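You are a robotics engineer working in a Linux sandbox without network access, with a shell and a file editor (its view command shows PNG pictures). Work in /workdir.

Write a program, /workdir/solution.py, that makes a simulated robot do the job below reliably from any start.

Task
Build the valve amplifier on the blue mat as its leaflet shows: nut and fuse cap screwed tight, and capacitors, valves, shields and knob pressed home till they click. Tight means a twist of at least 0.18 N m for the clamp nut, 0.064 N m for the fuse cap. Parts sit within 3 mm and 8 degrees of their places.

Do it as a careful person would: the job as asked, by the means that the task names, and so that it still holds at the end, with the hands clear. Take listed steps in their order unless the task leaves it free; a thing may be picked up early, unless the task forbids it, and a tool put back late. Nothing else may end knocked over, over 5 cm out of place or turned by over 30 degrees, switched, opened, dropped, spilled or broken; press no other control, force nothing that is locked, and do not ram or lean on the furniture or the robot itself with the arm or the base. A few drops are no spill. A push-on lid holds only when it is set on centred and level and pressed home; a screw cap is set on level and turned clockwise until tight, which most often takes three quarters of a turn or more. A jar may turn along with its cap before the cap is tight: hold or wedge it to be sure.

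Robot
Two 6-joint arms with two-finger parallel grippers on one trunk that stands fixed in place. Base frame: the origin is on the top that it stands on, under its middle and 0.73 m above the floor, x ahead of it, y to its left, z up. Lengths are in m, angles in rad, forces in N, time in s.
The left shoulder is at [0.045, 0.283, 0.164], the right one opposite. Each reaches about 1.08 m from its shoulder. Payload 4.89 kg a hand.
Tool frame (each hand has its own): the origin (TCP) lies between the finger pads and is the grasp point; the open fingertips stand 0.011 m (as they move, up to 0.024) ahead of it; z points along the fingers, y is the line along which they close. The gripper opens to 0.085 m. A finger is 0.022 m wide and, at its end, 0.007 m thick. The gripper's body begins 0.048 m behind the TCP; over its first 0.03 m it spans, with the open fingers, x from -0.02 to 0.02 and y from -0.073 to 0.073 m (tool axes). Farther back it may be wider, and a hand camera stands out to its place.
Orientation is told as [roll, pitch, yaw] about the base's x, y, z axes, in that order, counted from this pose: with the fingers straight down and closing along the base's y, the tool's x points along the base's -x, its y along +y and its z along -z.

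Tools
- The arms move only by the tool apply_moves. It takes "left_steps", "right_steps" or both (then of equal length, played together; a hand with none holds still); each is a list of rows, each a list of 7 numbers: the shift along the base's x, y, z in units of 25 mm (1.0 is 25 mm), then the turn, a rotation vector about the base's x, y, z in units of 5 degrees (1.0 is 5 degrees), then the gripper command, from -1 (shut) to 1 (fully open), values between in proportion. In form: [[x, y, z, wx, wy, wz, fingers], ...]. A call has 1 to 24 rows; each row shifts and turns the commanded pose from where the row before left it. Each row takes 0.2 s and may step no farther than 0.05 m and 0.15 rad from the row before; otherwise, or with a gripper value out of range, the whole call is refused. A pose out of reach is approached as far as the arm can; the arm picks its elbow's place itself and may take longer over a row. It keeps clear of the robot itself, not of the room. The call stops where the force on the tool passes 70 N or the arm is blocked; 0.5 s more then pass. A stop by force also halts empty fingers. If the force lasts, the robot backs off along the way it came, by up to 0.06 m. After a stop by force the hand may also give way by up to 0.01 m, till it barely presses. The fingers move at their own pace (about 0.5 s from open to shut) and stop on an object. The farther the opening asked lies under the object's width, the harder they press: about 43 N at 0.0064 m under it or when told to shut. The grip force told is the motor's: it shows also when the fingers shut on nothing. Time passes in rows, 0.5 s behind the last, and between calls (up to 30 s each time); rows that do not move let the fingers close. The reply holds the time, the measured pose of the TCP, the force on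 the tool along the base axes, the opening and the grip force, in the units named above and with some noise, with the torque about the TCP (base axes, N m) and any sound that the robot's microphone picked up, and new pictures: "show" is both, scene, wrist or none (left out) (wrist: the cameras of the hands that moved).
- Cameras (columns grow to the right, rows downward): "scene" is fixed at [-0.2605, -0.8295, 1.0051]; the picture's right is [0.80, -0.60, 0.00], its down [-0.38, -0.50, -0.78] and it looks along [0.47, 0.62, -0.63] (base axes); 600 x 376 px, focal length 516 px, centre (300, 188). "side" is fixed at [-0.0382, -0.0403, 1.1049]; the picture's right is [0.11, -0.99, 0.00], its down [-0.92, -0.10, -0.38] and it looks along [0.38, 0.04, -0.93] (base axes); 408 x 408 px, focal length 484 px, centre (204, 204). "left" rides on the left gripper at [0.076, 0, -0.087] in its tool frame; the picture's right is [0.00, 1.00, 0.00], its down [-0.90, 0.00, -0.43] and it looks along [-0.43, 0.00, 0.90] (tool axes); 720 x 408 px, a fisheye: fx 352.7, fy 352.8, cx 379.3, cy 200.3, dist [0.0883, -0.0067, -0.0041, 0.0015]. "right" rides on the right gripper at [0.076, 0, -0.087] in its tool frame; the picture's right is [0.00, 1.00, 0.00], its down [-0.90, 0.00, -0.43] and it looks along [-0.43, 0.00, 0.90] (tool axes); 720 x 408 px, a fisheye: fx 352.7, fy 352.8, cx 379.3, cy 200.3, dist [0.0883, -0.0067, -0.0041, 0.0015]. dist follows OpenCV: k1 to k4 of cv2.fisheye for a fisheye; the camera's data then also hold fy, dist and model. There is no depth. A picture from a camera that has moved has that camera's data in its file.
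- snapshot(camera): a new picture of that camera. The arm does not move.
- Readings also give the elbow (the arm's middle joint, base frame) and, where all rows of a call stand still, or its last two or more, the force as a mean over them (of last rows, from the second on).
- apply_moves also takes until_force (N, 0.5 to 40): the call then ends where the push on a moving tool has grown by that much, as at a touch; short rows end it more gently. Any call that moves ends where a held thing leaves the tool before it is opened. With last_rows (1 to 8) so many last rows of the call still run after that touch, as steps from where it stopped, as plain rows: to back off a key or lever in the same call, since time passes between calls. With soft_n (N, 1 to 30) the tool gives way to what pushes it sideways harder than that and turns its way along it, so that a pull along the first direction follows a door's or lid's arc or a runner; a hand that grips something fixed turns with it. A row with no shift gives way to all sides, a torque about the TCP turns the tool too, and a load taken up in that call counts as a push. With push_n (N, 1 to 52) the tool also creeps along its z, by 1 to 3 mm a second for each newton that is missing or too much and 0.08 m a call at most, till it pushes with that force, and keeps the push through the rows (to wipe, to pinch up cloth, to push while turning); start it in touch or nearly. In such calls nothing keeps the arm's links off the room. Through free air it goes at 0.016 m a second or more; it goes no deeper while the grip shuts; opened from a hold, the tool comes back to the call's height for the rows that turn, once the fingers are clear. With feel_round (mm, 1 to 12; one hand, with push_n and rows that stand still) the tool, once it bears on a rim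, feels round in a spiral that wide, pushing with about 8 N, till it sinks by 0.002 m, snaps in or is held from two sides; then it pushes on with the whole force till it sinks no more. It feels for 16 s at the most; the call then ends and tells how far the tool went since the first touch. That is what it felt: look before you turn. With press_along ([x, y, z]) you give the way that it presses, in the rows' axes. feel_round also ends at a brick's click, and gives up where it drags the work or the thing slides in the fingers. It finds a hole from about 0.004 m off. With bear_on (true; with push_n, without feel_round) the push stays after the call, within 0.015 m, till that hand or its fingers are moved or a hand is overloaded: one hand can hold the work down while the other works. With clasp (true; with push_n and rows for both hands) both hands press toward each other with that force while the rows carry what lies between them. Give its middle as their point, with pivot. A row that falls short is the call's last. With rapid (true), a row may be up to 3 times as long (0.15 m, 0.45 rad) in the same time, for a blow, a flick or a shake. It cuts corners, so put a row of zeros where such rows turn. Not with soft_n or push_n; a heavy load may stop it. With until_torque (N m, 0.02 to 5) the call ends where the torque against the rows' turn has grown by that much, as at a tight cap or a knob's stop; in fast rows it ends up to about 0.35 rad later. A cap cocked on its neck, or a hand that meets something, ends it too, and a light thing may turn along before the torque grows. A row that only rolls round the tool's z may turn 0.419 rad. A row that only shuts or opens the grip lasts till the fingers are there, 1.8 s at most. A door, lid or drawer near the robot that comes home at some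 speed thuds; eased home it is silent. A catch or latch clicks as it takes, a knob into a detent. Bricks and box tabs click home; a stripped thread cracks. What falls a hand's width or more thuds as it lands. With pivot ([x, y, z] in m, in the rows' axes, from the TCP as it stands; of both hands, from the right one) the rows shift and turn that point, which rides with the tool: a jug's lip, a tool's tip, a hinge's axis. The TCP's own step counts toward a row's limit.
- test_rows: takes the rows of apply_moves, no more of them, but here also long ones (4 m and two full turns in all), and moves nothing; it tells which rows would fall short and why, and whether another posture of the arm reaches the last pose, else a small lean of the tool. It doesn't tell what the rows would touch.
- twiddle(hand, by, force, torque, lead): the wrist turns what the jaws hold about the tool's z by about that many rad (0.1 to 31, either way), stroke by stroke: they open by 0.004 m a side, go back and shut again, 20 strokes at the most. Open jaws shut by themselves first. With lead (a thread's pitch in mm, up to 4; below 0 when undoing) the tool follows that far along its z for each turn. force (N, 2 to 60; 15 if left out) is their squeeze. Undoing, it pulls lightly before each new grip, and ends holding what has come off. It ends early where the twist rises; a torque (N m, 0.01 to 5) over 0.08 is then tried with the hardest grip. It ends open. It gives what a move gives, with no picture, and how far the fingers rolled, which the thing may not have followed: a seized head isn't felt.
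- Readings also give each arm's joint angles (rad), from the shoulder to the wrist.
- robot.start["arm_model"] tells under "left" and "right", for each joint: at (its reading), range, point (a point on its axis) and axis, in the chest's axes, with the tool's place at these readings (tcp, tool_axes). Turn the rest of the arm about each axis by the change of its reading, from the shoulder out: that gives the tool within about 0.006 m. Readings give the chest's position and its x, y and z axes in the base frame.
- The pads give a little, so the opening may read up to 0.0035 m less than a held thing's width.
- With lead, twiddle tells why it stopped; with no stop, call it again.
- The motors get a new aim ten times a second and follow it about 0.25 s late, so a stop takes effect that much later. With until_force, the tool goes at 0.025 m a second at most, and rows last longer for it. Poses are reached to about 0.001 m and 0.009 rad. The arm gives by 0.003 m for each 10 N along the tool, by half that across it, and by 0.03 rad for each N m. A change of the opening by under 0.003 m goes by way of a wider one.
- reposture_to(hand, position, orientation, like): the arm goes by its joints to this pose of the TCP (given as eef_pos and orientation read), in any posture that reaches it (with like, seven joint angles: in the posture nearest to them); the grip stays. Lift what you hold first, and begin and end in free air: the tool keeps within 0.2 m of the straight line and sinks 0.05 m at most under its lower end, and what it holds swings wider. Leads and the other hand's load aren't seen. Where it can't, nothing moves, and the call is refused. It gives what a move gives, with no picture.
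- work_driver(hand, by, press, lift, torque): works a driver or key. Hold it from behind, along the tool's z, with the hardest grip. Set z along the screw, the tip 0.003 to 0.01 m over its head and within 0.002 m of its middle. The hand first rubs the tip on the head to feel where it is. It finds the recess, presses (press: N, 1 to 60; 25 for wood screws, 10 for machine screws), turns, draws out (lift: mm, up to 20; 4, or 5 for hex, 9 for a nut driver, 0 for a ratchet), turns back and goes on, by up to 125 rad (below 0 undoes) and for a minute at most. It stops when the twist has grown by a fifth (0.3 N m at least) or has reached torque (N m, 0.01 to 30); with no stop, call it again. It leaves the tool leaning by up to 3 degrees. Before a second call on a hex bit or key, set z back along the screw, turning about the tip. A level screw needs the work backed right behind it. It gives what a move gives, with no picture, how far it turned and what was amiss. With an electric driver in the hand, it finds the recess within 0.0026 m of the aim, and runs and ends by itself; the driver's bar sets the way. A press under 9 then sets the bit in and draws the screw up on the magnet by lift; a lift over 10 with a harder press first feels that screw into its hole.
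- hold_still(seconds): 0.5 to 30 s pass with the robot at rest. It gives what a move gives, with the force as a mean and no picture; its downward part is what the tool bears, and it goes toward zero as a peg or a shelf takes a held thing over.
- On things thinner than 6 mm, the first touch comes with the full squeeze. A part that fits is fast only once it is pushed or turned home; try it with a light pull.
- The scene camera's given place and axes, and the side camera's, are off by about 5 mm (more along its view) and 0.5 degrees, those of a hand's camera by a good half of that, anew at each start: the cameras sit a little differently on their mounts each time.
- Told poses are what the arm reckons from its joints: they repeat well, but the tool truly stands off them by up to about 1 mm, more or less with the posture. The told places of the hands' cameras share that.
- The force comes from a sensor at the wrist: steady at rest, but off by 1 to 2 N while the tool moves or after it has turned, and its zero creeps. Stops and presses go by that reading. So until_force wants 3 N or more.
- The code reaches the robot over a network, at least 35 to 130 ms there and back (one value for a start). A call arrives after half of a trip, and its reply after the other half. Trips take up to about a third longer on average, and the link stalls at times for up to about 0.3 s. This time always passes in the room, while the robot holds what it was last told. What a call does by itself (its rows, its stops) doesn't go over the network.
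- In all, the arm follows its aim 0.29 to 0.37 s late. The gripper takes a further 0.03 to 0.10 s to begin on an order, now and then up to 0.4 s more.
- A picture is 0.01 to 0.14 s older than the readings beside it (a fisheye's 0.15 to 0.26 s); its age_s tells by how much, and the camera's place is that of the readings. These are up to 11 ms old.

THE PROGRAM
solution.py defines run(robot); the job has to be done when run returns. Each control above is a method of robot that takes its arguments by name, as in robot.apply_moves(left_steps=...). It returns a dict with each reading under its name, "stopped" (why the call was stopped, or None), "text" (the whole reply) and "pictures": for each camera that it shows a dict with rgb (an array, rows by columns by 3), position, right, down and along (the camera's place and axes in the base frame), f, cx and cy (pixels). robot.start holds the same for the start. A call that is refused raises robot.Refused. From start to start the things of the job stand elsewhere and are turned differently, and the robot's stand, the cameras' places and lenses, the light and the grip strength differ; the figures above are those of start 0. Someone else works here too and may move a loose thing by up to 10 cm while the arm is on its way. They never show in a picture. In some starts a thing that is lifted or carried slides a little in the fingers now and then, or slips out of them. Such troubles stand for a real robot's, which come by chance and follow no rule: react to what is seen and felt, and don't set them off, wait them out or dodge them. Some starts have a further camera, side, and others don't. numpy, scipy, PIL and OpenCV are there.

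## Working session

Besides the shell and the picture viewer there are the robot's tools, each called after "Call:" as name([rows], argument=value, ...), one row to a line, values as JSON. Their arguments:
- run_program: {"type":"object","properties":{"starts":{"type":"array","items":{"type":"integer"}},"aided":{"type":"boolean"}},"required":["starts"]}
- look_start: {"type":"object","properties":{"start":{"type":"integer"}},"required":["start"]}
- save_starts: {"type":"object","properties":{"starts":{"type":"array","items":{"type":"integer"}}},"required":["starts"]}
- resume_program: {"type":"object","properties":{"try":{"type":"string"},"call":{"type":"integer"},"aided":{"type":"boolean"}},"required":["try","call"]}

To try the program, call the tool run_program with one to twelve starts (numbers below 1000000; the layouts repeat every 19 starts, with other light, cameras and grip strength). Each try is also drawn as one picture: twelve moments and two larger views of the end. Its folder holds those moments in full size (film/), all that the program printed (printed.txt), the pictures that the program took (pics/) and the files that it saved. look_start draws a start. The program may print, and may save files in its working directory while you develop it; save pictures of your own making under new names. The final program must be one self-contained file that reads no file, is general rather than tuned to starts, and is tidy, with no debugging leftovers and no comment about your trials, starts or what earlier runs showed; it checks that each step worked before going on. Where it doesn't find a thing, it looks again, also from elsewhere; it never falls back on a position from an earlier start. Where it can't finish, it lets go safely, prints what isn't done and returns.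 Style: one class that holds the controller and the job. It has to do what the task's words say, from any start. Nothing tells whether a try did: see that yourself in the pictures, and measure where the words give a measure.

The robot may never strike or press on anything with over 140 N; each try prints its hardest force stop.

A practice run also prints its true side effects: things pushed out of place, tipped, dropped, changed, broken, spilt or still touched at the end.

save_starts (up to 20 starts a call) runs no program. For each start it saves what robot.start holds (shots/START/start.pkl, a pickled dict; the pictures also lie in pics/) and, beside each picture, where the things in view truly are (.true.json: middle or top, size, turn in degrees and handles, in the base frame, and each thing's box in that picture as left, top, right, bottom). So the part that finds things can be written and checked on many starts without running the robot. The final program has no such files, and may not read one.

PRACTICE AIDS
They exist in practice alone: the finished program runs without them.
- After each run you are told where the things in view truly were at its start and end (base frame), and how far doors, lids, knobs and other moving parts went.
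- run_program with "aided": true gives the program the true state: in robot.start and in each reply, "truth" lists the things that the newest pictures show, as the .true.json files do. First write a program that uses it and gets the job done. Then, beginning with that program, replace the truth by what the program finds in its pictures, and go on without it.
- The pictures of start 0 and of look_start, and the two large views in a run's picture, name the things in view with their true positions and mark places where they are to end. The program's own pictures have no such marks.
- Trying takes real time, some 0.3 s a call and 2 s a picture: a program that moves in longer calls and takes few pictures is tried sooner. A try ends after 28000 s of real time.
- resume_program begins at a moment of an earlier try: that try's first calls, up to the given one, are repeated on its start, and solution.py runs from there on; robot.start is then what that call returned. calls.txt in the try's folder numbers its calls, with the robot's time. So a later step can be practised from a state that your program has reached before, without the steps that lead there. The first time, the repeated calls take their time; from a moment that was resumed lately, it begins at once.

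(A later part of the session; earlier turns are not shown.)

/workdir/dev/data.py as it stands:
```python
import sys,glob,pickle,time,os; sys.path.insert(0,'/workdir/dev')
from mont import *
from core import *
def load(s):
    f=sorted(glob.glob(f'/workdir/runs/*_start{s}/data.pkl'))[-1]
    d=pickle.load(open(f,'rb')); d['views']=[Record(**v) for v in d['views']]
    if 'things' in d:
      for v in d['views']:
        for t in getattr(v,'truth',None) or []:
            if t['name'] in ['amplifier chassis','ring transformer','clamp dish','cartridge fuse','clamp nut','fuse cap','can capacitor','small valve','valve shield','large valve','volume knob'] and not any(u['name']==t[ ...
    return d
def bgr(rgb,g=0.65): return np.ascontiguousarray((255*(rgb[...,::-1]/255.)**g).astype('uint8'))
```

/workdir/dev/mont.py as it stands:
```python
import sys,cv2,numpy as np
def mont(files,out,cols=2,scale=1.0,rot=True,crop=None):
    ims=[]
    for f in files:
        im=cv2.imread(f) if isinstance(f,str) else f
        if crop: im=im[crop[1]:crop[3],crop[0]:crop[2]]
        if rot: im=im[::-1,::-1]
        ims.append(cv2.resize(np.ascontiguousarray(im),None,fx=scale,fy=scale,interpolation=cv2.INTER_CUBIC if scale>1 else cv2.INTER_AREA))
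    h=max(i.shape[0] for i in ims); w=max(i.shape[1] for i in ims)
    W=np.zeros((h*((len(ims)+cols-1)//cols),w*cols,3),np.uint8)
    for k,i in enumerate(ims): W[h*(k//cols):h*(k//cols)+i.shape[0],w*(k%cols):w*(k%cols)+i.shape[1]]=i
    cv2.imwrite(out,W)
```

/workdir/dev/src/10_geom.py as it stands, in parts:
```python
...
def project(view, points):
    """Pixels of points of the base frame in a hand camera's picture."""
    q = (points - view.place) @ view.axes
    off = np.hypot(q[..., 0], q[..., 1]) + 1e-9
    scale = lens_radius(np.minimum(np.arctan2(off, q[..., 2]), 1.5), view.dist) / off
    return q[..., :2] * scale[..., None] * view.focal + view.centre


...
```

Call:
run_program(starts=[20,21,24,26,27,28,31,32,34,36,37,38], aided=true)

```text
start 20: the program ran to its end; ended at 163 s after 101 calls; force stops 0; side effects: none; picture: runs/006_start20/film.png
truly, at the start (base frame, m): amplifier chassis middle [0.291, 0.095, 0.046], turned -90.0 degrees; ring transformer middle [0.228, 0.443, 0.014], turned -49.0 degrees; clamp dish middle [0.289, 0.3, 0.007], turned -73.0 degrees; cartridge fuse middle [0.431, -0.015, 0.022], turned -90.0 degrees; clamp nut middle [0.437, 0.29, 0.012], turned 50.0 degrees; fuse cap middle [0.161, 0.083, 0.013], turned 56.0 degrees; can capacitor middle [0.269, -0.165, 0.023], turned -52.0 degrees; can capacitor middle [0.113, 0.031, 0.021], turned -155.0 degrees; small valve middle [0.347, 0.346, 0.028], turned 160.0 degrees; small valve middle [0.292, -0.08, 0.028], turned 119.0 degrees; valve shield middle [0.357, -0.101, 0.024], turned 30.0 degrees; valve shield middle [0.486, 0.079, 0.024], turned -152.0 degrees; large valve middle [0.393, 0.107, 0.039], turned -135.0 degrees; large valve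 middle [0.158, 0.3, 0.037], turned 99.0 degrees; volume knob middle [0.484, -0.068, 0.011], turned -2.0 degrees; key switch middle [0.471, -0.24, 0.011], turned -90.0 degrees
truly, at the end (base frame, m): amplifier chassis middle [0.291, 0.095, 0.046], turned -90.0 degrees; ring transformer middle [0.228, 0.443, 0.014], turned -49.0 degrees; clamp dish middle [0.289, 0.3, 0.007], turned -73.0 degrees; cartridge fuse middle [0.431, -0.015, 0.022], turned -90.0 degrees; clamp nut middle [0.437, 0.29, 0.012], turned 50.0 degrees; fuse cap middle [0.161, 0.083, 0.013], turned 56.0 degrees; can capacitor middle [0.269, -0.165, 0.023], turned -52.0 degrees; can capacitor middle [0.113, 0.031, 0.021], turned -155.0 degrees; small valve middle [0.347, 0.346, 0.028], turned 160.0 degrees; small valve middle [0.292, -0.08, 0.028], turned 119.0 degrees; valve shield middle [0.357, -0.101, 0.024], turned 30.0 degrees; valve shield middle [0.486, 0.079, 0.024], turned -152.0 degrees; large valve middle [0.393, 0.107, 0.039], turned -135.0 degrees; large valve middle [0.158, 0.3, 0.037], turned 99.0 degrees; volume knob middle [0.484, -0.068, 0.011], turned -2.0 degrees
47 []

start 21: the program ran to its end; ended at 174 s after 102 calls; force stops 0; side effects: none; picture: runs/006_start21/film.png
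truly, at the start (base frame, m): amplifier chassis middle [0.317, 0.133, 0.046], turned -91.0 degrees; ring transformer middle [0.15, 0.158, 0.014], turned 116.0 degrees; clamp dish middle [0.272, 0.338, 0.007], turned 59.0 degrees; cartridge fuse middle [0.431, -0.015, 0.022], turned -90.0 degrees; clamp nut middle [0.415, 0.33, 0.012], turned 18.0 degrees; fuse cap middle [0.408, -0.2, 0.015], turned -66.0 degrees; can capacitor middle [0.388, -0.069, 0.023], turned -4.0 degrees; can capacitor middle [0.113, -0.028, 0.021], turned -116.0 degrees; small valve middle [0.47, 0.267, 0.028], turned 167.0 degrees; small valve middle [0.115, 0.028, 0.026], turned 10.0 degrees; valve shield middle [0.323, -0.109, 0.024], turned -41.0 degrees; valve shield middle [0.233, -0.192, 0.024], turned -120.0 degrees; large valve middle [0.428, 0.432, 0.037], turned 89.0 degrees; large valve middle [0.469, 0.19, 0.039], turned 88.0 degrees; volume knob middle [0.118, -0.164, 0.009], turned 24.0 degrees; amplifier leaflet middle [0.627, 0.166, 0.133], turned -92.0 degrees
truly, at the end (base frame, m): amplifier chassis middle [0.317, 0.133, 0.046], turned -91.0 degrees; ring transformer middle [0.15, 0.158, 0.014], turned 116.0 degrees; clamp dish middle [0.272, 0.338, 0.007], turned 59.0 degrees; clamp nut middle [0.415, 0.33, 0.012], turned 18.0 degrees; fuse cap middle [0.408, -0.2, 0.015], turned -66.0 degrees; can capacitor middle [0.388, -0.069, 0.023], turned -4.0 degrees; can capacitor middle [0.113, -0.028, 0.021], turned -116.0 degrees; small valve middle [0.47, 0.267, 0.028], turned 167.0 degrees; small valve middle [0.115, 0.028, 0.026], turned 10.0 degrees; valve shield middle [0.323, -0.109, 0.024], turned -41.0 degrees; valve shield middle [0.233, -0.192, 0.024],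 turned -120.0 degrees; large valve middle [0.428, 0.432, 0.037], turned 89.0 degrees; large valve middle [0.469, 0.19, 0.039], turned 88.0 degrees; volume knob middle [0.118, -0.164, 0.009], turned 24.0 degrees
47 []

start 24: the program ran to its end; ended at 195 s after 105 calls; force stops 0; side effects: none; picture: runs/006_start24/film.png
truly, at the start (base frame, m): amplifier chassis middle [0.241, 0.145, 0.046], turned -90.0 degrees; ring transformer middle [0.098, 0.157, 0.014], turned -55.0 degrees; clamp dish middle [0.346, 0.348, 0.007], turned -97.0 degrees; cartridge fuse middle [0.381, 0.035, 0.022], turned -90.0 degrees; clamp nut middle [0.197, 0.387, 0.012], turned -114.0 degrees; fuse cap middle [0.418, -0.022, 0.015], turned -72.0 degrees; can capacitor middle [0.309, -0.147, 0.023], turned 18.0 degrees; can capacitor middle [-0.027, 0.08, 0.021], turned -137.0 degrees; small valve middle [0.346, 0.252, 0.028], turned 50.0 degrees; small valve middle [0.219, 0.338, 0.028], turned -126.0 degrees; valve shield middle [0.085, 0.004, 0.022], turned 161.0 degrees; valve shield middle [0.22, -0.079, 0.024], turned -7.0 degrees; large valve middle [0.279, 0.377, 0.039], turned -132.0 degrees; large valve middle [0.298, 0.472, 0.037], turned -57.0 degrees; volume knob middle [0.429, 0.27, 0.011], turned -106.0 degrees; amplifier leaflet middle [0.576, 0.124, 0.133], turned -92.0 degrees
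truly, at the end (base frame, m): amplifier chassis middle [0.241, 0.145, 0.046], turned -90.0 degrees; ring transformer middle [0.098, 0.157, 0.014], turned -55.0 degrees; clamp dish middle [0.346, 0.348, 0.007], turned -97.0 degrees; cartridge fuse middle [0.381, 0.035, 0.022], turned -90.0 degrees; clamp nut middle [0.197, 0.387, 0.012], turned -114.0 degrees; fuse cap middle [0.418, -0.022, 0.015], turned -72.0 degrees; can capacitor middle [0.309, -0.147, 0.023], turned 18.0 degrees; can capacitor middle [-0.027, 0.08, 0.021], turned -137.0 degrees; small valve middle [0.346, 0.252, 0.028], turned 50.0 degrees; small valve middle [0.219, 0.338, 0.028], turned -126.0 degrees; valve shield middle [0.085, 0.004, 0.022], turned 161.0 degrees; valve shield middle [0.22, -0.079, 0.024], turned -7.0 degrees; large valve middle [0.279, 0.377, 0.039], turned -132.0 degrees; large valve middle [0.298, 0.472, 0.037], turned -57.0 degrees; volume knob middle [0.429, 0.27, 0.011], turned -106.0 degrees
47 []

start 26: the program ran to its end; ended at 172 s after 102 calls; force stops 0; side effects: none; picture: runs/006_start26/film.png
truly, at the start (base frame, m): amplifier chassis middle [0.241, -0.005, 0.046], turned -90.0 degrees; ring transformer middle [0.154, 0.329, 0.014], turned 20.0 degrees; clamp dish middle [0.291, 0.187, 0.007], turned -21.0 degrees; cartridge fuse middle [0.381, -0.115, 0.022], turned -90.0 degrees; clamp nut middle [0.386, 0.182, 0.012], turned 12.0 degrees; fuse cap middle [0.041, -0.066, 0.013], turned 155.0 degrees; can capacitor middle [0.302, -0.242, 0.023], turned 77.0 degrees; can capacitor middle [0.231, -0.203, 0.023], turned 147.0 degrees; small valve middle [0.334, -0.276, 0.012], turned -18.0 degrees; small valve middle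 [0.408, -0.219, 0.028], turned 105.0 degrees; valve shield middle [-0.014, -0.108, 0.022], turned 130.0 degrees; valve shield middle [0.292, -0.183, 0.024], turned 113.0 degrees; large valve middle [0.191, 0.226, 0.039], turned 169.0 degrees; large valve middle [0.099, 0.028, 0.037], turned 89.0 degrees; volume knob middle [0.341, -0.031, 0.011], turned -2.0 degrees; amplifier leaflet middle [0.578, 0.016, 0.133], turned -90.0 degrees
truly, at the end (base frame, m): amplifier chassis middle [0.241, -0.005, 0.046], turned -90.0 degrees; ring transformer middle [0.154, 0.329, 0.014], turned 20.0 degrees; clamp dish middle [0.291, 0.187, 0.007], turned -21.0 degrees; cartridge fuse middle [0.381, -0.115, 0.022], turned -90.0 degrees; clamp nut middle [0.386, 0.182, 0.012], turned 12.0 degrees; fuse cap middle [0.041, -0.066, 0.013], turned 155.0 degrees; can capacitor middle [0.302, -0.242, 0.023], turned 77.0 degrees; can capacitor middle [0.231, -0.203, 0.023], turned 147.0 degrees; small valve middle [0.334, -0.276, 0.012], turned -18.0 degrees; small valve middle [0.408, -0.219, 0.028], turned 105.0 degrees; valve shield middle [-0.014, -0.108, 0.022], turned 130.0 degrees; valve shield middle [0.292, -0.183, 0.024], turned 113.0 degrees; large valve middle [0.191, 0.226, 0.039], turned 169.0 degrees; large valve middle [0.099, 0.028, 0.037], turned 89.0 degrees; volume knob middle [0.341, -0.031, 0.011], turned -2.0 degrees
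47 []

start 27: the program ran to its end; ended at 196 s after 108 calls; force stops 0; side effects: none; picture: runs/006_start27/film.png
truly, at the start (base frame, m): amplifier chassis middle [0.267, 0.098, 0.046], turned -85.0 degrees; ring transformer middle [0.127, 0.058, 0.015], turned -8.0 degrees; clamp dish middle [0.115, 0.257, 0.005], turned -10.0 degrees; cartridge fuse middle [0.381, -0.015, 0.022], turned -90.0 degrees; clamp nut middle [0.326, 0.32, 0.012], turned -175.0 degrees; fuse cap middle [0.439, 0.134, 0.015], turned -130.0 degrees; can capacitor middle [0.421, -0.131, 0.023], turned -45.0 degrees; can capacitor middle [0.063, -0.121, 0.021], turned -3.0 degrees; small valve middle [0.428, 0.193, 0.028], turned 172.0 degrees; small valve middle [0.263, -0.094, 0.028], turned 132.0 degrees; valve shield middle [0.141, -0.065, 0.023], turned 56.0 degrees; valve shield middle [0.299, -0.19, 0.024], turned -156.0 degrees; large valve middle [0.425, -0.032, 0.039], turned -114.0 degrees; large valve middle [0.21, -0.111, 0.039], turned -88.0 degrees; volume knob middle [0.118, -0.133, 0.009], turned 33.0 degrees; amplifier leaflet middle [0.578, 0.028, 0.133], turned -90.0 degrees
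truly, at the end (base frame, m): amplifier chassis middle [0.267, 0.098, 0.046], turned -85.0 degrees; ring transformer middle [0.127, 0.058, 0.015], turned -8.0 degrees; clamp dish middle [0.115, 0.257, 0.005], turned -10.0 degrees; cartridge fuse middle [0.381, -0.015, 0.022], turned -90.0 degrees; clamp nut middle [0.326, 0.32, 0.012], turned -175.0 degrees; fuse cap middle [0.439, 0.134, 0.015], turned -130.0 degrees; can capacitor middle [0.421, -0.131, 0.023], turned -45.0 degrees; can capacitor middle [0.063, -0.121, 0.021], turned -3.0 degrees; small valve middle [0.428, 0.193, 0.028], turned 172.0 degrees; small valve middle [0.263, -0.094, 0.028], turned 132.0 degrees; valve shield middle [0.141, -0.065, 0.023], turned 56.0 degrees; valve shield middle [0.299, -0.19, 0.024], turned -156.0 degrees; large valve middle [0.425, -0.032, 0.039], turned -114.0 degrees; large valve middle [0.21, -0.111, 0.039], turned -88.0 degrees; volume knob middle [0.118, -0.133, 0.009], turned 33.0 degrees
47 []

start 28: the program ran to its end; ended at 173 s after 102 calls; force stops 0; side effects: none; picture: runs/006_start28/film.png
truly, at the start (base frame, m): amplifier chassis middle [0.241, -0.005, 0.046], turned -90.0 degrees; ring transformer middle [0.094, 0.258, 0.014], turned 137.0 degrees; clamp dish middle [0.283, 0.21, 0.007], turned -54.0 degrees; cartridge fuse middle [0.381, -0.115, 0.022], turned -90.0 degrees; clamp nut middle [0.337, 0.111, 0.012], turned 107.0 degrees; fuse cap middle [0.469, -0.303, 0.015], turned 132.0 degrees; can capacitor middle [0.274, -0.193, 0.023], turned -40.0 degrees; can capacitor middle [0.086, -0.007, 0.021], turned -18.0 degrees; small valve middle [0.163, -0.207, 0.028], turned -112.0 degrees; small valve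 middle [0.212, -0.318, 0.012], turned 178.0 degrees; valve shield middle [0.16, -0.292, 0.023], turned 159.0 degrees; valve shield middle [0.139, -0.019, 0.023], turned 88.0 degrees; large valve middle [0.374, -0.172, 0.039], turned 178.0 degrees; large valve middle [0.363, 0.308, 0.037], turned -43.0 degrees; volume knob middle [0.429, -0.23, 0.011], turned 74.0 degrees; keypad leaflet middle [0.58, -0.57, 0.133], turned -90.0 degrees
truly, at the end (base frame, m): amplifier chassis middle [0.241, -0.005, 0.046], turned -90.0 degrees; ring transformer middle [0.094, 0.258, 0.014], turned 137.0 degrees; clamp dish middle [0.283, 0.21, 0.007], turned -54.0 degrees; clamp nut middle [0.337, 0.111, 0.012], turned 107.0 degrees; fuse cap middle [0.469, -0.303, 0.015], turned 132.0 degrees; can capacitor middle [0.274, -0.193, 0.023], turned -40.0 degrees; can capacitor middle [0.086, -0.007, 0.021], turned -18.0 degrees; small valve middle [0.163, -0.207, 0.028], turned -112.0 degrees; small valve middle [0.212, -0.318, 0.012], turned 178.0 degrees; valve shield middle [0.16, -0.292, 0.023], turned 159.0 degrees; valve shield middle [0.139, -0.019, 0.023], turned 88.0 degrees; large valve middle [0.374, -0.172, 0.039], turned 178.0 degrees; large valve middle [0.363, 0.308, 0.037], turned -43.0 degrees; volume knob middle [0.429, -0.23, 0.011], turned 74.0 degrees
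47 []

start 31: the program ran to its end; ended at 167 s after 101 calls; force stops 0; side effects: none; picture: runs/006_start31/film.png
truly, at the start (base frame, m): amplifier chassis middle [0.291, -0.055, 0.046], turned -90.0 degrees; ring transformer middle [0.279, 0.156, 0.016], turned 179.0 degrees; clamp dish middle [0.088, -0.046, 0.005], turned 95.0 degrees; cartridge fuse middle [0.431, -0.165, 0.022], turned -90.0 degrees; clamp nut middle [0.415, 0.136, 0.012], turned -44.0 degrees; fuse cap middle [0.48, -0.109, 0.015], turned 35.0 degrees; can capacitor middle [0.149, 0.032, 0.021], turned 167.0 degrees; can capacitor middle [0.323, -0.269, 0.023], turned -1.0 degrees; small valve middle [0.477, 0.133, 0.028], turned -35.0 degrees; small valve middle [0.396, 0.004, 0.028], turned 1.0 degrees; valve shield middle [0.099, -0.126, 0.022], turned -108.0 degrees; valve shield middle [0.371, -0.238, 0.024], turned -15.0 degrees; large valve middle [0.49, 0.082, 0.039], turned -153.0 degrees; large valve middle [0.348, 0.135, 0.039], turned 103.0 degrees; volume knob middle [0.476, 0.013, 0.011], turned -146.0 degrees; amplifier leaflet middle [0.631, -0.083, 0.133], turned -88.0 degrees
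truly, at the end (base frame, m): amplifier chassis middle [0.291, -0.055, 0.046], turned -90.0 degrees; ring transformer middle [0.279, 0.156, 0.016], turned 179.0 degrees; clamp dish middle [0.088, -0.046, 0.005], turned 95.0 degrees; cartridge fuse middle [0.431, -0.165, 0.022], turned -90.0 degrees; clamp nut middle [0.415, 0.136, 0.012], turned -44.0 degrees; fuse cap middle [0.48, -0.109, 0.015], turned 35.0 degrees; can capacitor middle [0.149, 0.032, 0.021], turned 167.0 degrees; can capacitor middle [0.323, -0.269, 0.023], turned -1.0 degrees; small valve middle [0.477, 0.133, 0.028], turned -35.0 degrees; small valve middle [0.396, 0.004, 0.028], turned 1.0 degrees; valve shield middle [0.099, -0.126, 0.022], turned -108.0 degrees; valve shield middle [0.371, -0.238, 0.024], turned -15.0 degrees; large valve middle [0.49, 0.082, 0.039], turned -153.0 degrees; large valve middle [0.348, 0.135, 0.039], turned 103.0 degrees; volume knob middle [0.476, 0.013, 0.011], turned -146.0 degrees
47 []

start 32: the program ran to its end; ended at 155 s after 99 calls; force stops 0; side effects: none; picture: runs/006_start32/film.png
truly, at the start (base frame, m): amplifier chassis middle [0.295, 0.019, 0.046], turned -88.0 degrees; ring transformer middle [0.118, 0.114, 0.014], turned 170.0 degrees; clamp dish middle [0.277, 0.384, 0.005], turned -118.0 degrees; cartridge fuse middle [0.431, -0.065, 0.022], turned -90.0 degrees; clamp nut middle [0.04, 0.178, 0.01], turned -13.0 degrees; fuse cap middle [0.15, -0.012, 0.013], turned -134.0 degrees; can capacitor middle [0.185, 0.044, 0.021], turned 175.0 degrees; can capacitor middle [0.489, -0.112, 0.023], turned -21.0 degrees; small valve middle [0.385, 0.095, 0.012], turned -96.0 degrees; small valve middle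 [0.235, -0.175, 0.028], turned -63.0 degrees; valve shield middle [0.414, -0.158, 0.024], turned 0.0 degrees; valve shield middle [0.353, -0.248, 0.024], turned 127.0 degrees; large valve middle [0.431, 0.243, 0.039], turned -12.0 degrees; large valve middle [0.361, 0.371, 0.037], turned 25.0 degrees; volume knob middle [0.481, -0.187, 0.011], turned -98.0 degrees; amplifier leaflet middle [0.639, 0.069, 0.133], turned -90.0 degrees
truly, at the end (base frame, m): amplifier chassis middle [0.295, 0.019, 0.046], turned -88.0 degrees; ring transformer middle [0.118, 0.114, 0.014], turned 170.0 degrees; clamp dish middle [0.277, 0.384, 0.005], turned -118.0 degrees; clamp nut middle [0.04, 0.178, 0.01], turned -13.0 degrees; fuse cap middle [0.15, -0.012, 0.013], turned -134.0 degrees; can capacitor middle [0.185, 0.044, 0.021], turned 175.0 degrees; can capacitor middle [0.489, -0.112, 0.023], turned -21.0 degrees; small valve middle [0.385, 0.095, 0.012], turned -96.0 degrees; small valve middle [0.235, -0.175, 0.028], turned -63.0 degrees; valve shield middle [0.414, -0.158, 0.024], turned 0.0 degrees; valve shield middle [0.353, -0.248, 0.024], turned 127.0 degrees; large valve middle [0.431, 0.243, 0.039], turned -12.0 degrees; large valve middle [0.361, 0.371, 0.037], turned 25.0 degrees; volume knob middle [0.481, -0.187, 0.011], turned -98.0 degrees
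47 []

start 34: the program ran to its end; ended at 149 s after 98 calls; force stops 0; side effects: none; picture: runs/006_start34/film.png
truly, at the start (base frame, m): amplifier chassis middle [0.204, -0.062, 0.045], turned 87.0 degrees; ring transformer middle [0.348, 0.222, 0.016], turned 166.0 degrees; clamp dish middle [0.114, 0.207, 0.005], turned 102.0 degrees; cartridge fuse middle [0.431, -0.165, 0.022], turned -90.0 degrees; clamp nut middle [0.259, 0.138, 0.012], turned -52.0 degrees; fuse cap middle [0.149, -0.287, 0.013], turned -159.0 degrees; can capacitor middle [0.361, 0.027, 0.023], turned 74.0 degrees; can capacitor middle [0.334, -0.121, 0.023], turned -58.0 degrees; small valve middle [0.453, -0.269, 0.028], turned -122.0 degrees; small valve middle [0.47, 0.175, 0.028], turned 77.0 degrees; valve shield middle [0.402, -0.222, 0.024], turned -177.0 degrees; valve shield middle [0.348, -0.183, 0.024], turned -103.0 degrees; large valve middle [0.41, 0.264, 0.014], turned -171.0 degrees; large valve middle [0.225, 0.196, 0.039], turned 166.0 degrees; volume knob middle [0.343, -0.298, 0.011], turned 56.0 degrees; amplifier leaflet middle [0.618, -0.041, 0.133], turned -90.0 degrees
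truly, at the end (base frame, m): amplifier chassis middle [0.204, -0.062, 0.045], turned 87.0 degrees; ring transformer middle [0.348, 0.222, 0.016], turned 166.0 degrees; clamp dish middle [0.114, 0.207, 0.005], turned 102.0 degrees; cartridge fuse middle [0.431, -0.165, 0.022], turned -90.0 degrees; clamp nut middle [0.259, 0.138, 0.012], turned -52.0 degrees; fuse cap middle [0.149, -0.287, 0.013], turned -159.0 degrees; can capacitor middle [0.361, 0.027, 0.023], turned 74.0 degrees; can capacitor middle [0.334, -0.121, 0.023], turned -58.0 degrees; small valve middle [0.453, -0.269, 0.028], turned -122.0 degrees; small valve middle [0.47, 0.175, 0.028], turned 77.0 degrees; valve shield middle [0.402, -0.222, 0.024], turned -177.0 degrees; valve shield middle [0.348, -0.183, 0.024], turned -103.0 degrees; large valve middle [0.41, 0.264, 0.014], turned -171.0 degrees; large valve middle [0.225, 0.196, 0.039], turned 166.0 degrees; volume knob middle [0.343, -0.298, 0.011], turned 56.0 degrees
47 []

start 36: the program ran to its end; ended at 156 s after 101 calls; force stops 0; side effects: none; picture: runs/006_start36/film.png
truly, at the start (base frame, m): amplifier chassis middle [0.287, 0.126, 0.046], turned -89.0 degrees; ring transformer middle [0.297, 0.495, 0.014], turned -76.0 degrees; clamp dish middle [0.141, 0.276, 0.005], turned -62.0 degrees; cartridge fuse middle [0.431, 0.035, 0.022], turned -90.0 degrees; clamp nut middle [0.374, 0.326, 0.012], turned -169.0 degrees; fuse cap middle [0.474, -0.024, 0.015], turned -101.0 degrees; can capacitor middle [0.226, -0.145, 0.023], turned 36.0 degrees; can capacitor middle [0.357, -0.149, 0.023], turned 130.0 degrees; small valve middle [0.385, 0.451, 0.01], turned 174.0 degrees; small valve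 middle [0.493, 0.236, 0.028], turned 143.0 degrees; valve shield middle [0.168, -0.064, 0.022], turned 53.0 degrees; valve shield middle [0.139, 0.089, 0.022], turned -64.0 degrees; large valve middle [0.468, 0.027, 0.039], turned 28.0 degrees; large valve middle [0.396, 0.211, 0.039], turned 149.0 degrees; volume knob middle [0.289, -0.082, 0.011], turned -173.0 degrees; amplifier leaflet middle [0.636, 0.247, 0.133], turned -89.0 degrees
truly, at the end (base frame, m): amplifier chassis middle [0.287, 0.126, 0.046], turned -89.0 degrees; ring transformer middle [0.297, 0.495, 0.014], turned -76.0 degrees; clamp dish middle [0.141, 0.276, 0.005], turned -62.0 degrees; cartridge fuse middle [0.431, 0.035, 0.022], turned -90.0 degrees; clamp nut middle [0.374, 0.326, 0.012], turned -169.0 degrees; fuse cap middle [0.474, -0.024, 0.015], turned -101.0 degrees; can capacitor middle [0.226, -0.145, 0.023], turned 36.0 degrees; can capacitor middle [0.357, -0.149, 0.023], turned 130.0 degrees; small valve middle [0.385, 0.451, 0.01], turned 174.0 degrees; small valve middle [0.493, 0.236, 0.028], turned 143.0 degrees; valve shield middle [0.168, -0.064, 0.022], turned 53.0 degrees; valve shield middle [0.139, 0.089, 0.022], turned -64.0 degrees; large valve middle [0.468, 0.027, 0.039], turned 28.0 degrees; large valve middle [0.396, 0.211, 0.039], turned 149.0 degrees; volume knob middle [0.289, -0.082, 0.011], turned -173.0 degrees
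47 []

start 37: the program ran to its end; ended at 162 s after 102 calls; force stops 0; side effects: none; picture: runs/006_start37/film.png
truly, at the start (base frame, m): amplifier chassis middle [0.291, 0.045, 0.046], turned -90.0 degrees; ring transformer middle [0.113, 0.046, 0.014], turned -21.0 degrees; clamp dish middle [0.359, 0.311, 0.007], turned 73.0 degrees; cartridge fuse middle [0.431, -0.065, 0.022], turned -90.0 degrees; clamp nut middle [0.49, 0.243, 0.012], turned 49.0 degrees; fuse cap middle [0.486, -0.208, 0.015], turned -105.0 degrees; can capacitor middle [0.328, -0.241, 0.023], turned -135.0 degrees; can capacitor middle [0.065, -0.165, 0.021], turned 91.0 degrees; small valve middle [0.37, 0.397, 0.026], turned 147.0 degrees; small valve middle [0.424, 0.273, 0.028], turned -68.0 degrees; valve shield middle [0.07, -0.076, 0.022], turned 50.0 degrees; valve shield middle [0.344, -0.138, 0.024], turned -153.0 degrees; large valve middle [0.417, -0.152, 0.039], turned 65.0 degrees; large valve middle [0.127, -0.048, 0.037], turned -16.0 degrees; volume knob middle [0.387, 0.037, 0.011], turned 79.0 degrees; amplifier leaflet middle [0.633, 0.007, 0.133], turned -90.0 degrees
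truly, at the end (base frame, m): amplifier chassis middle [0.291, 0.045, 0.046], turned -90.0 degrees; ring transformer middle [0.113, 0.046, 0.014], turned -21.0 degrees; clamp dish middle [0.359, 0.311, 0.007], turned 73.0 degrees; cartridge fuse middle [0.431, -0.065, 0.022], turned -90.0 degrees; clamp nut middle [0.49, 0.243, 0.012], turned 49.0 degrees; fuse cap middle [0.486, -0.208, 0.015], turned -105.0 degrees; can capacitor middle [0.328, -0.241, 0.023], turned -135.0 degrees; can capacitor middle [0.065, -0.165, 0.021], turned 91.0 degrees; small valve middle [0.37, 0.397, 0.026], turned 147.0 degrees; small valve middle [0.424, 0.273, 0.028], turned -68.0 degrees; valve shield middle [0.07, -0.076, 0.022], turned 50.0 degrees; valve shield middle [0.344, -0.138, 0.024], turned -153.0 degrees; large valve middle [0.417, -0.152, 0.039], turned 65.0 degrees; large valve middle [0.127, -0.048, 0.037], turned -16.0 degrees; volume knob middle [0.387, 0.037, 0.011], turned 79.0 degrees
47 []

start 38: the program ran to its end; ended at 167 s after 101 calls; force stops 0; side effects: none; picture: runs/006_start38/film.png
truly, at the start (base frame, m): amplifier chassis middle [0.291, 0.045, 0.046], turned -90.0 degrees; ring transformer middle [0.32, 0.387, 0.014], turned 177.0 degrees; clamp dish middle [0.454, 0.249, 0.007], turned 122.0 degrees; cartridge fuse middle [0.431, -0.065, 0.022], turned -90.0 degrees; clamp nut middle [0.32, 0.238, 0.012], turned 121.0 degrees; fuse cap middle [0.087, -0.037, 0.013], turned -77.0 degrees; can capacitor middle [0.154, -0.004, 0.021], turned -8.0 degrees; can capacitor middle [0.406, -0.25, 0.023], turned 170.0 degrees; small valve middle [0.449, -0.129, 0.028], turned 9.0 degrees; small valve middle [0.492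, -0.025, 0.028], turned -3.0 degrees; valve shield middle [0.171, 0.171, 0.022], turned 45.0 degrees; valve shield middle [0.074, -0.094, 0.022], turned 178.0 degrees; large valve middle [0.39, -0.064, 0.039], turned -109.0 degrees; large valve middle [0.374, 0.249, 0.039], turned -2.0 degrees; volume knob middle [0.38, -0.174, 0.011], turned -56.0 degrees; amplifier leaflet middle [0.63, 0.045, 0.133], turned -90.0 degrees
truly, at the end (base frame, m): amplifier chassis middle [0.291, 0.045, 0.046], turned -90.0 degrees; ring transformer middle [0.32, 0.387, 0.014], turned 177.0 degrees; clamp dish middle [0.454, 0.249, 0.007], turned 122.0 degrees; cartridge fuse middle [0.431, -0.065, 0.022], turned -90.0 degrees; clamp nut middle [0.32, 0.238, 0.012], turned 121.0 degrees; fuse cap middle [0.087, -0.037, 0.013], turned -77.0 degrees; can capacitor middle [0.154, -0.004, 0.021], turned -8.0 degrees; can capacitor middle [0.406, -0.25, 0.023], turned 170.0 degrees; small valve middle [0.449, -0.129, 0.028], turned 9.0 degrees; small valve middle [0.492, -0.025, 0.028], turned -3.0 degrees; valve shield middle [0.171, 0.171, 0.022], turned 45.0 degrees; valve shield middle [0.074, -0.094, 0.022], turned 178.0 degrees; large valve middle [0.39, -0.064, 0.039], turned -109.0 degrees; large valve middle [0.374, 0.249, 0.039], turned -2.0 degrees; volume knob middle [0.38, -0.174, 0.011], turned -56.0 degrees
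47 []
```

```bash
cd /workdir; cd dev; cat >> data.py <<'E'
STARTS=[20,21,22,23,24,26,27,28,29,31,32,34,36,37,38]
def plane(view,o,u,v,ur,vr,res,grid=None,gamma=0.6):
    a=np.arange(ur[0],ur[1],res); b=np.arange(vr[1],vr[0],-res)
    P=np.array(o)+a[None,:,None]*np.array(u)+b[:,None,None]*np.array(v)
    uv=project(view,P).astype('f4'); im=bgr(cv2.remap(view.rgb,uv[...,0],uv[...,1],cv2.INTER_CUBIC),gamma)
    if grid:
        ov=im.copy(); xs=np.arange(np.ceil(ur[0]/grid),ur[1]/grid)*grid; ys=np.arange(np.ceil(vr[0]/grid),vr[1]/grid)*grid
        for x in xs: i=int(round((x-ur[0])/res)); cv2.line(ov,(i,0),(i,len(b)),(0,255,0),1)
        for y in ys: i=int(round((vr[1]-y)/res)); cv2.line(ov,(0,i),(len(a),i),(0,255,0),1)
        im=cv2.addWeighted(im,.85,ov,.15,0)
        for x in xs: cv2.putText(im,'%d'%round(x*1000),(int((x-ur[0])/res)+1,len(b)-3),0,.33,(0,255,255))
        for y in ys: cv2.putText(im,'%d'%round(y*1000),(1,int((vr[1]-y)/res)-1),0,.33,(0,255,255))
    return im
E
python3 -c "
from data import *
d=load(31)
V=[v for v in d['views'] if v.tag=='chassis']
for v in V: print(v.place)
c=np.array([0.291,-0.055,0.0])
ims=[plane(V[i],c+[0,0,0.042],(0,-1,0),(1,0,0),(-.15,.15),(-.085,.085),0.00033,0.02) for i in (3,5)]
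v=V[5]
row=[plane(v,c+[y,-x,0],(0,-1,0),(0,0,1),(-.019,.019),(.03,.095),0.000125,0.01) for x,y in [(0.012,0.036),(0.105,0.036),(0,-0.042),(-0.066,0.036)]]+[plane(V[3],c+[y,-x,0],(0,-1,0),(0,0,1),(-.019,.019),(.03,.095),0.000125,0.01) for x,y in [(0,-0.042),(0.05,-0.036)]]
mont([np.hstack(ims),np.hstack(row)],'../pics/a.png',1,1,False)
"
```

```text
[ 0.3017 -0.145   0.234 ]
[ 0.2008 -0.0542  0.2351]
[0.3026 0.035  0.2349]
[ 0.3821 -0.0492  0.2353]
[ 0.293  -0.1467  0.2351]
[ 0.2009 -0.0546  0.236 ]
```

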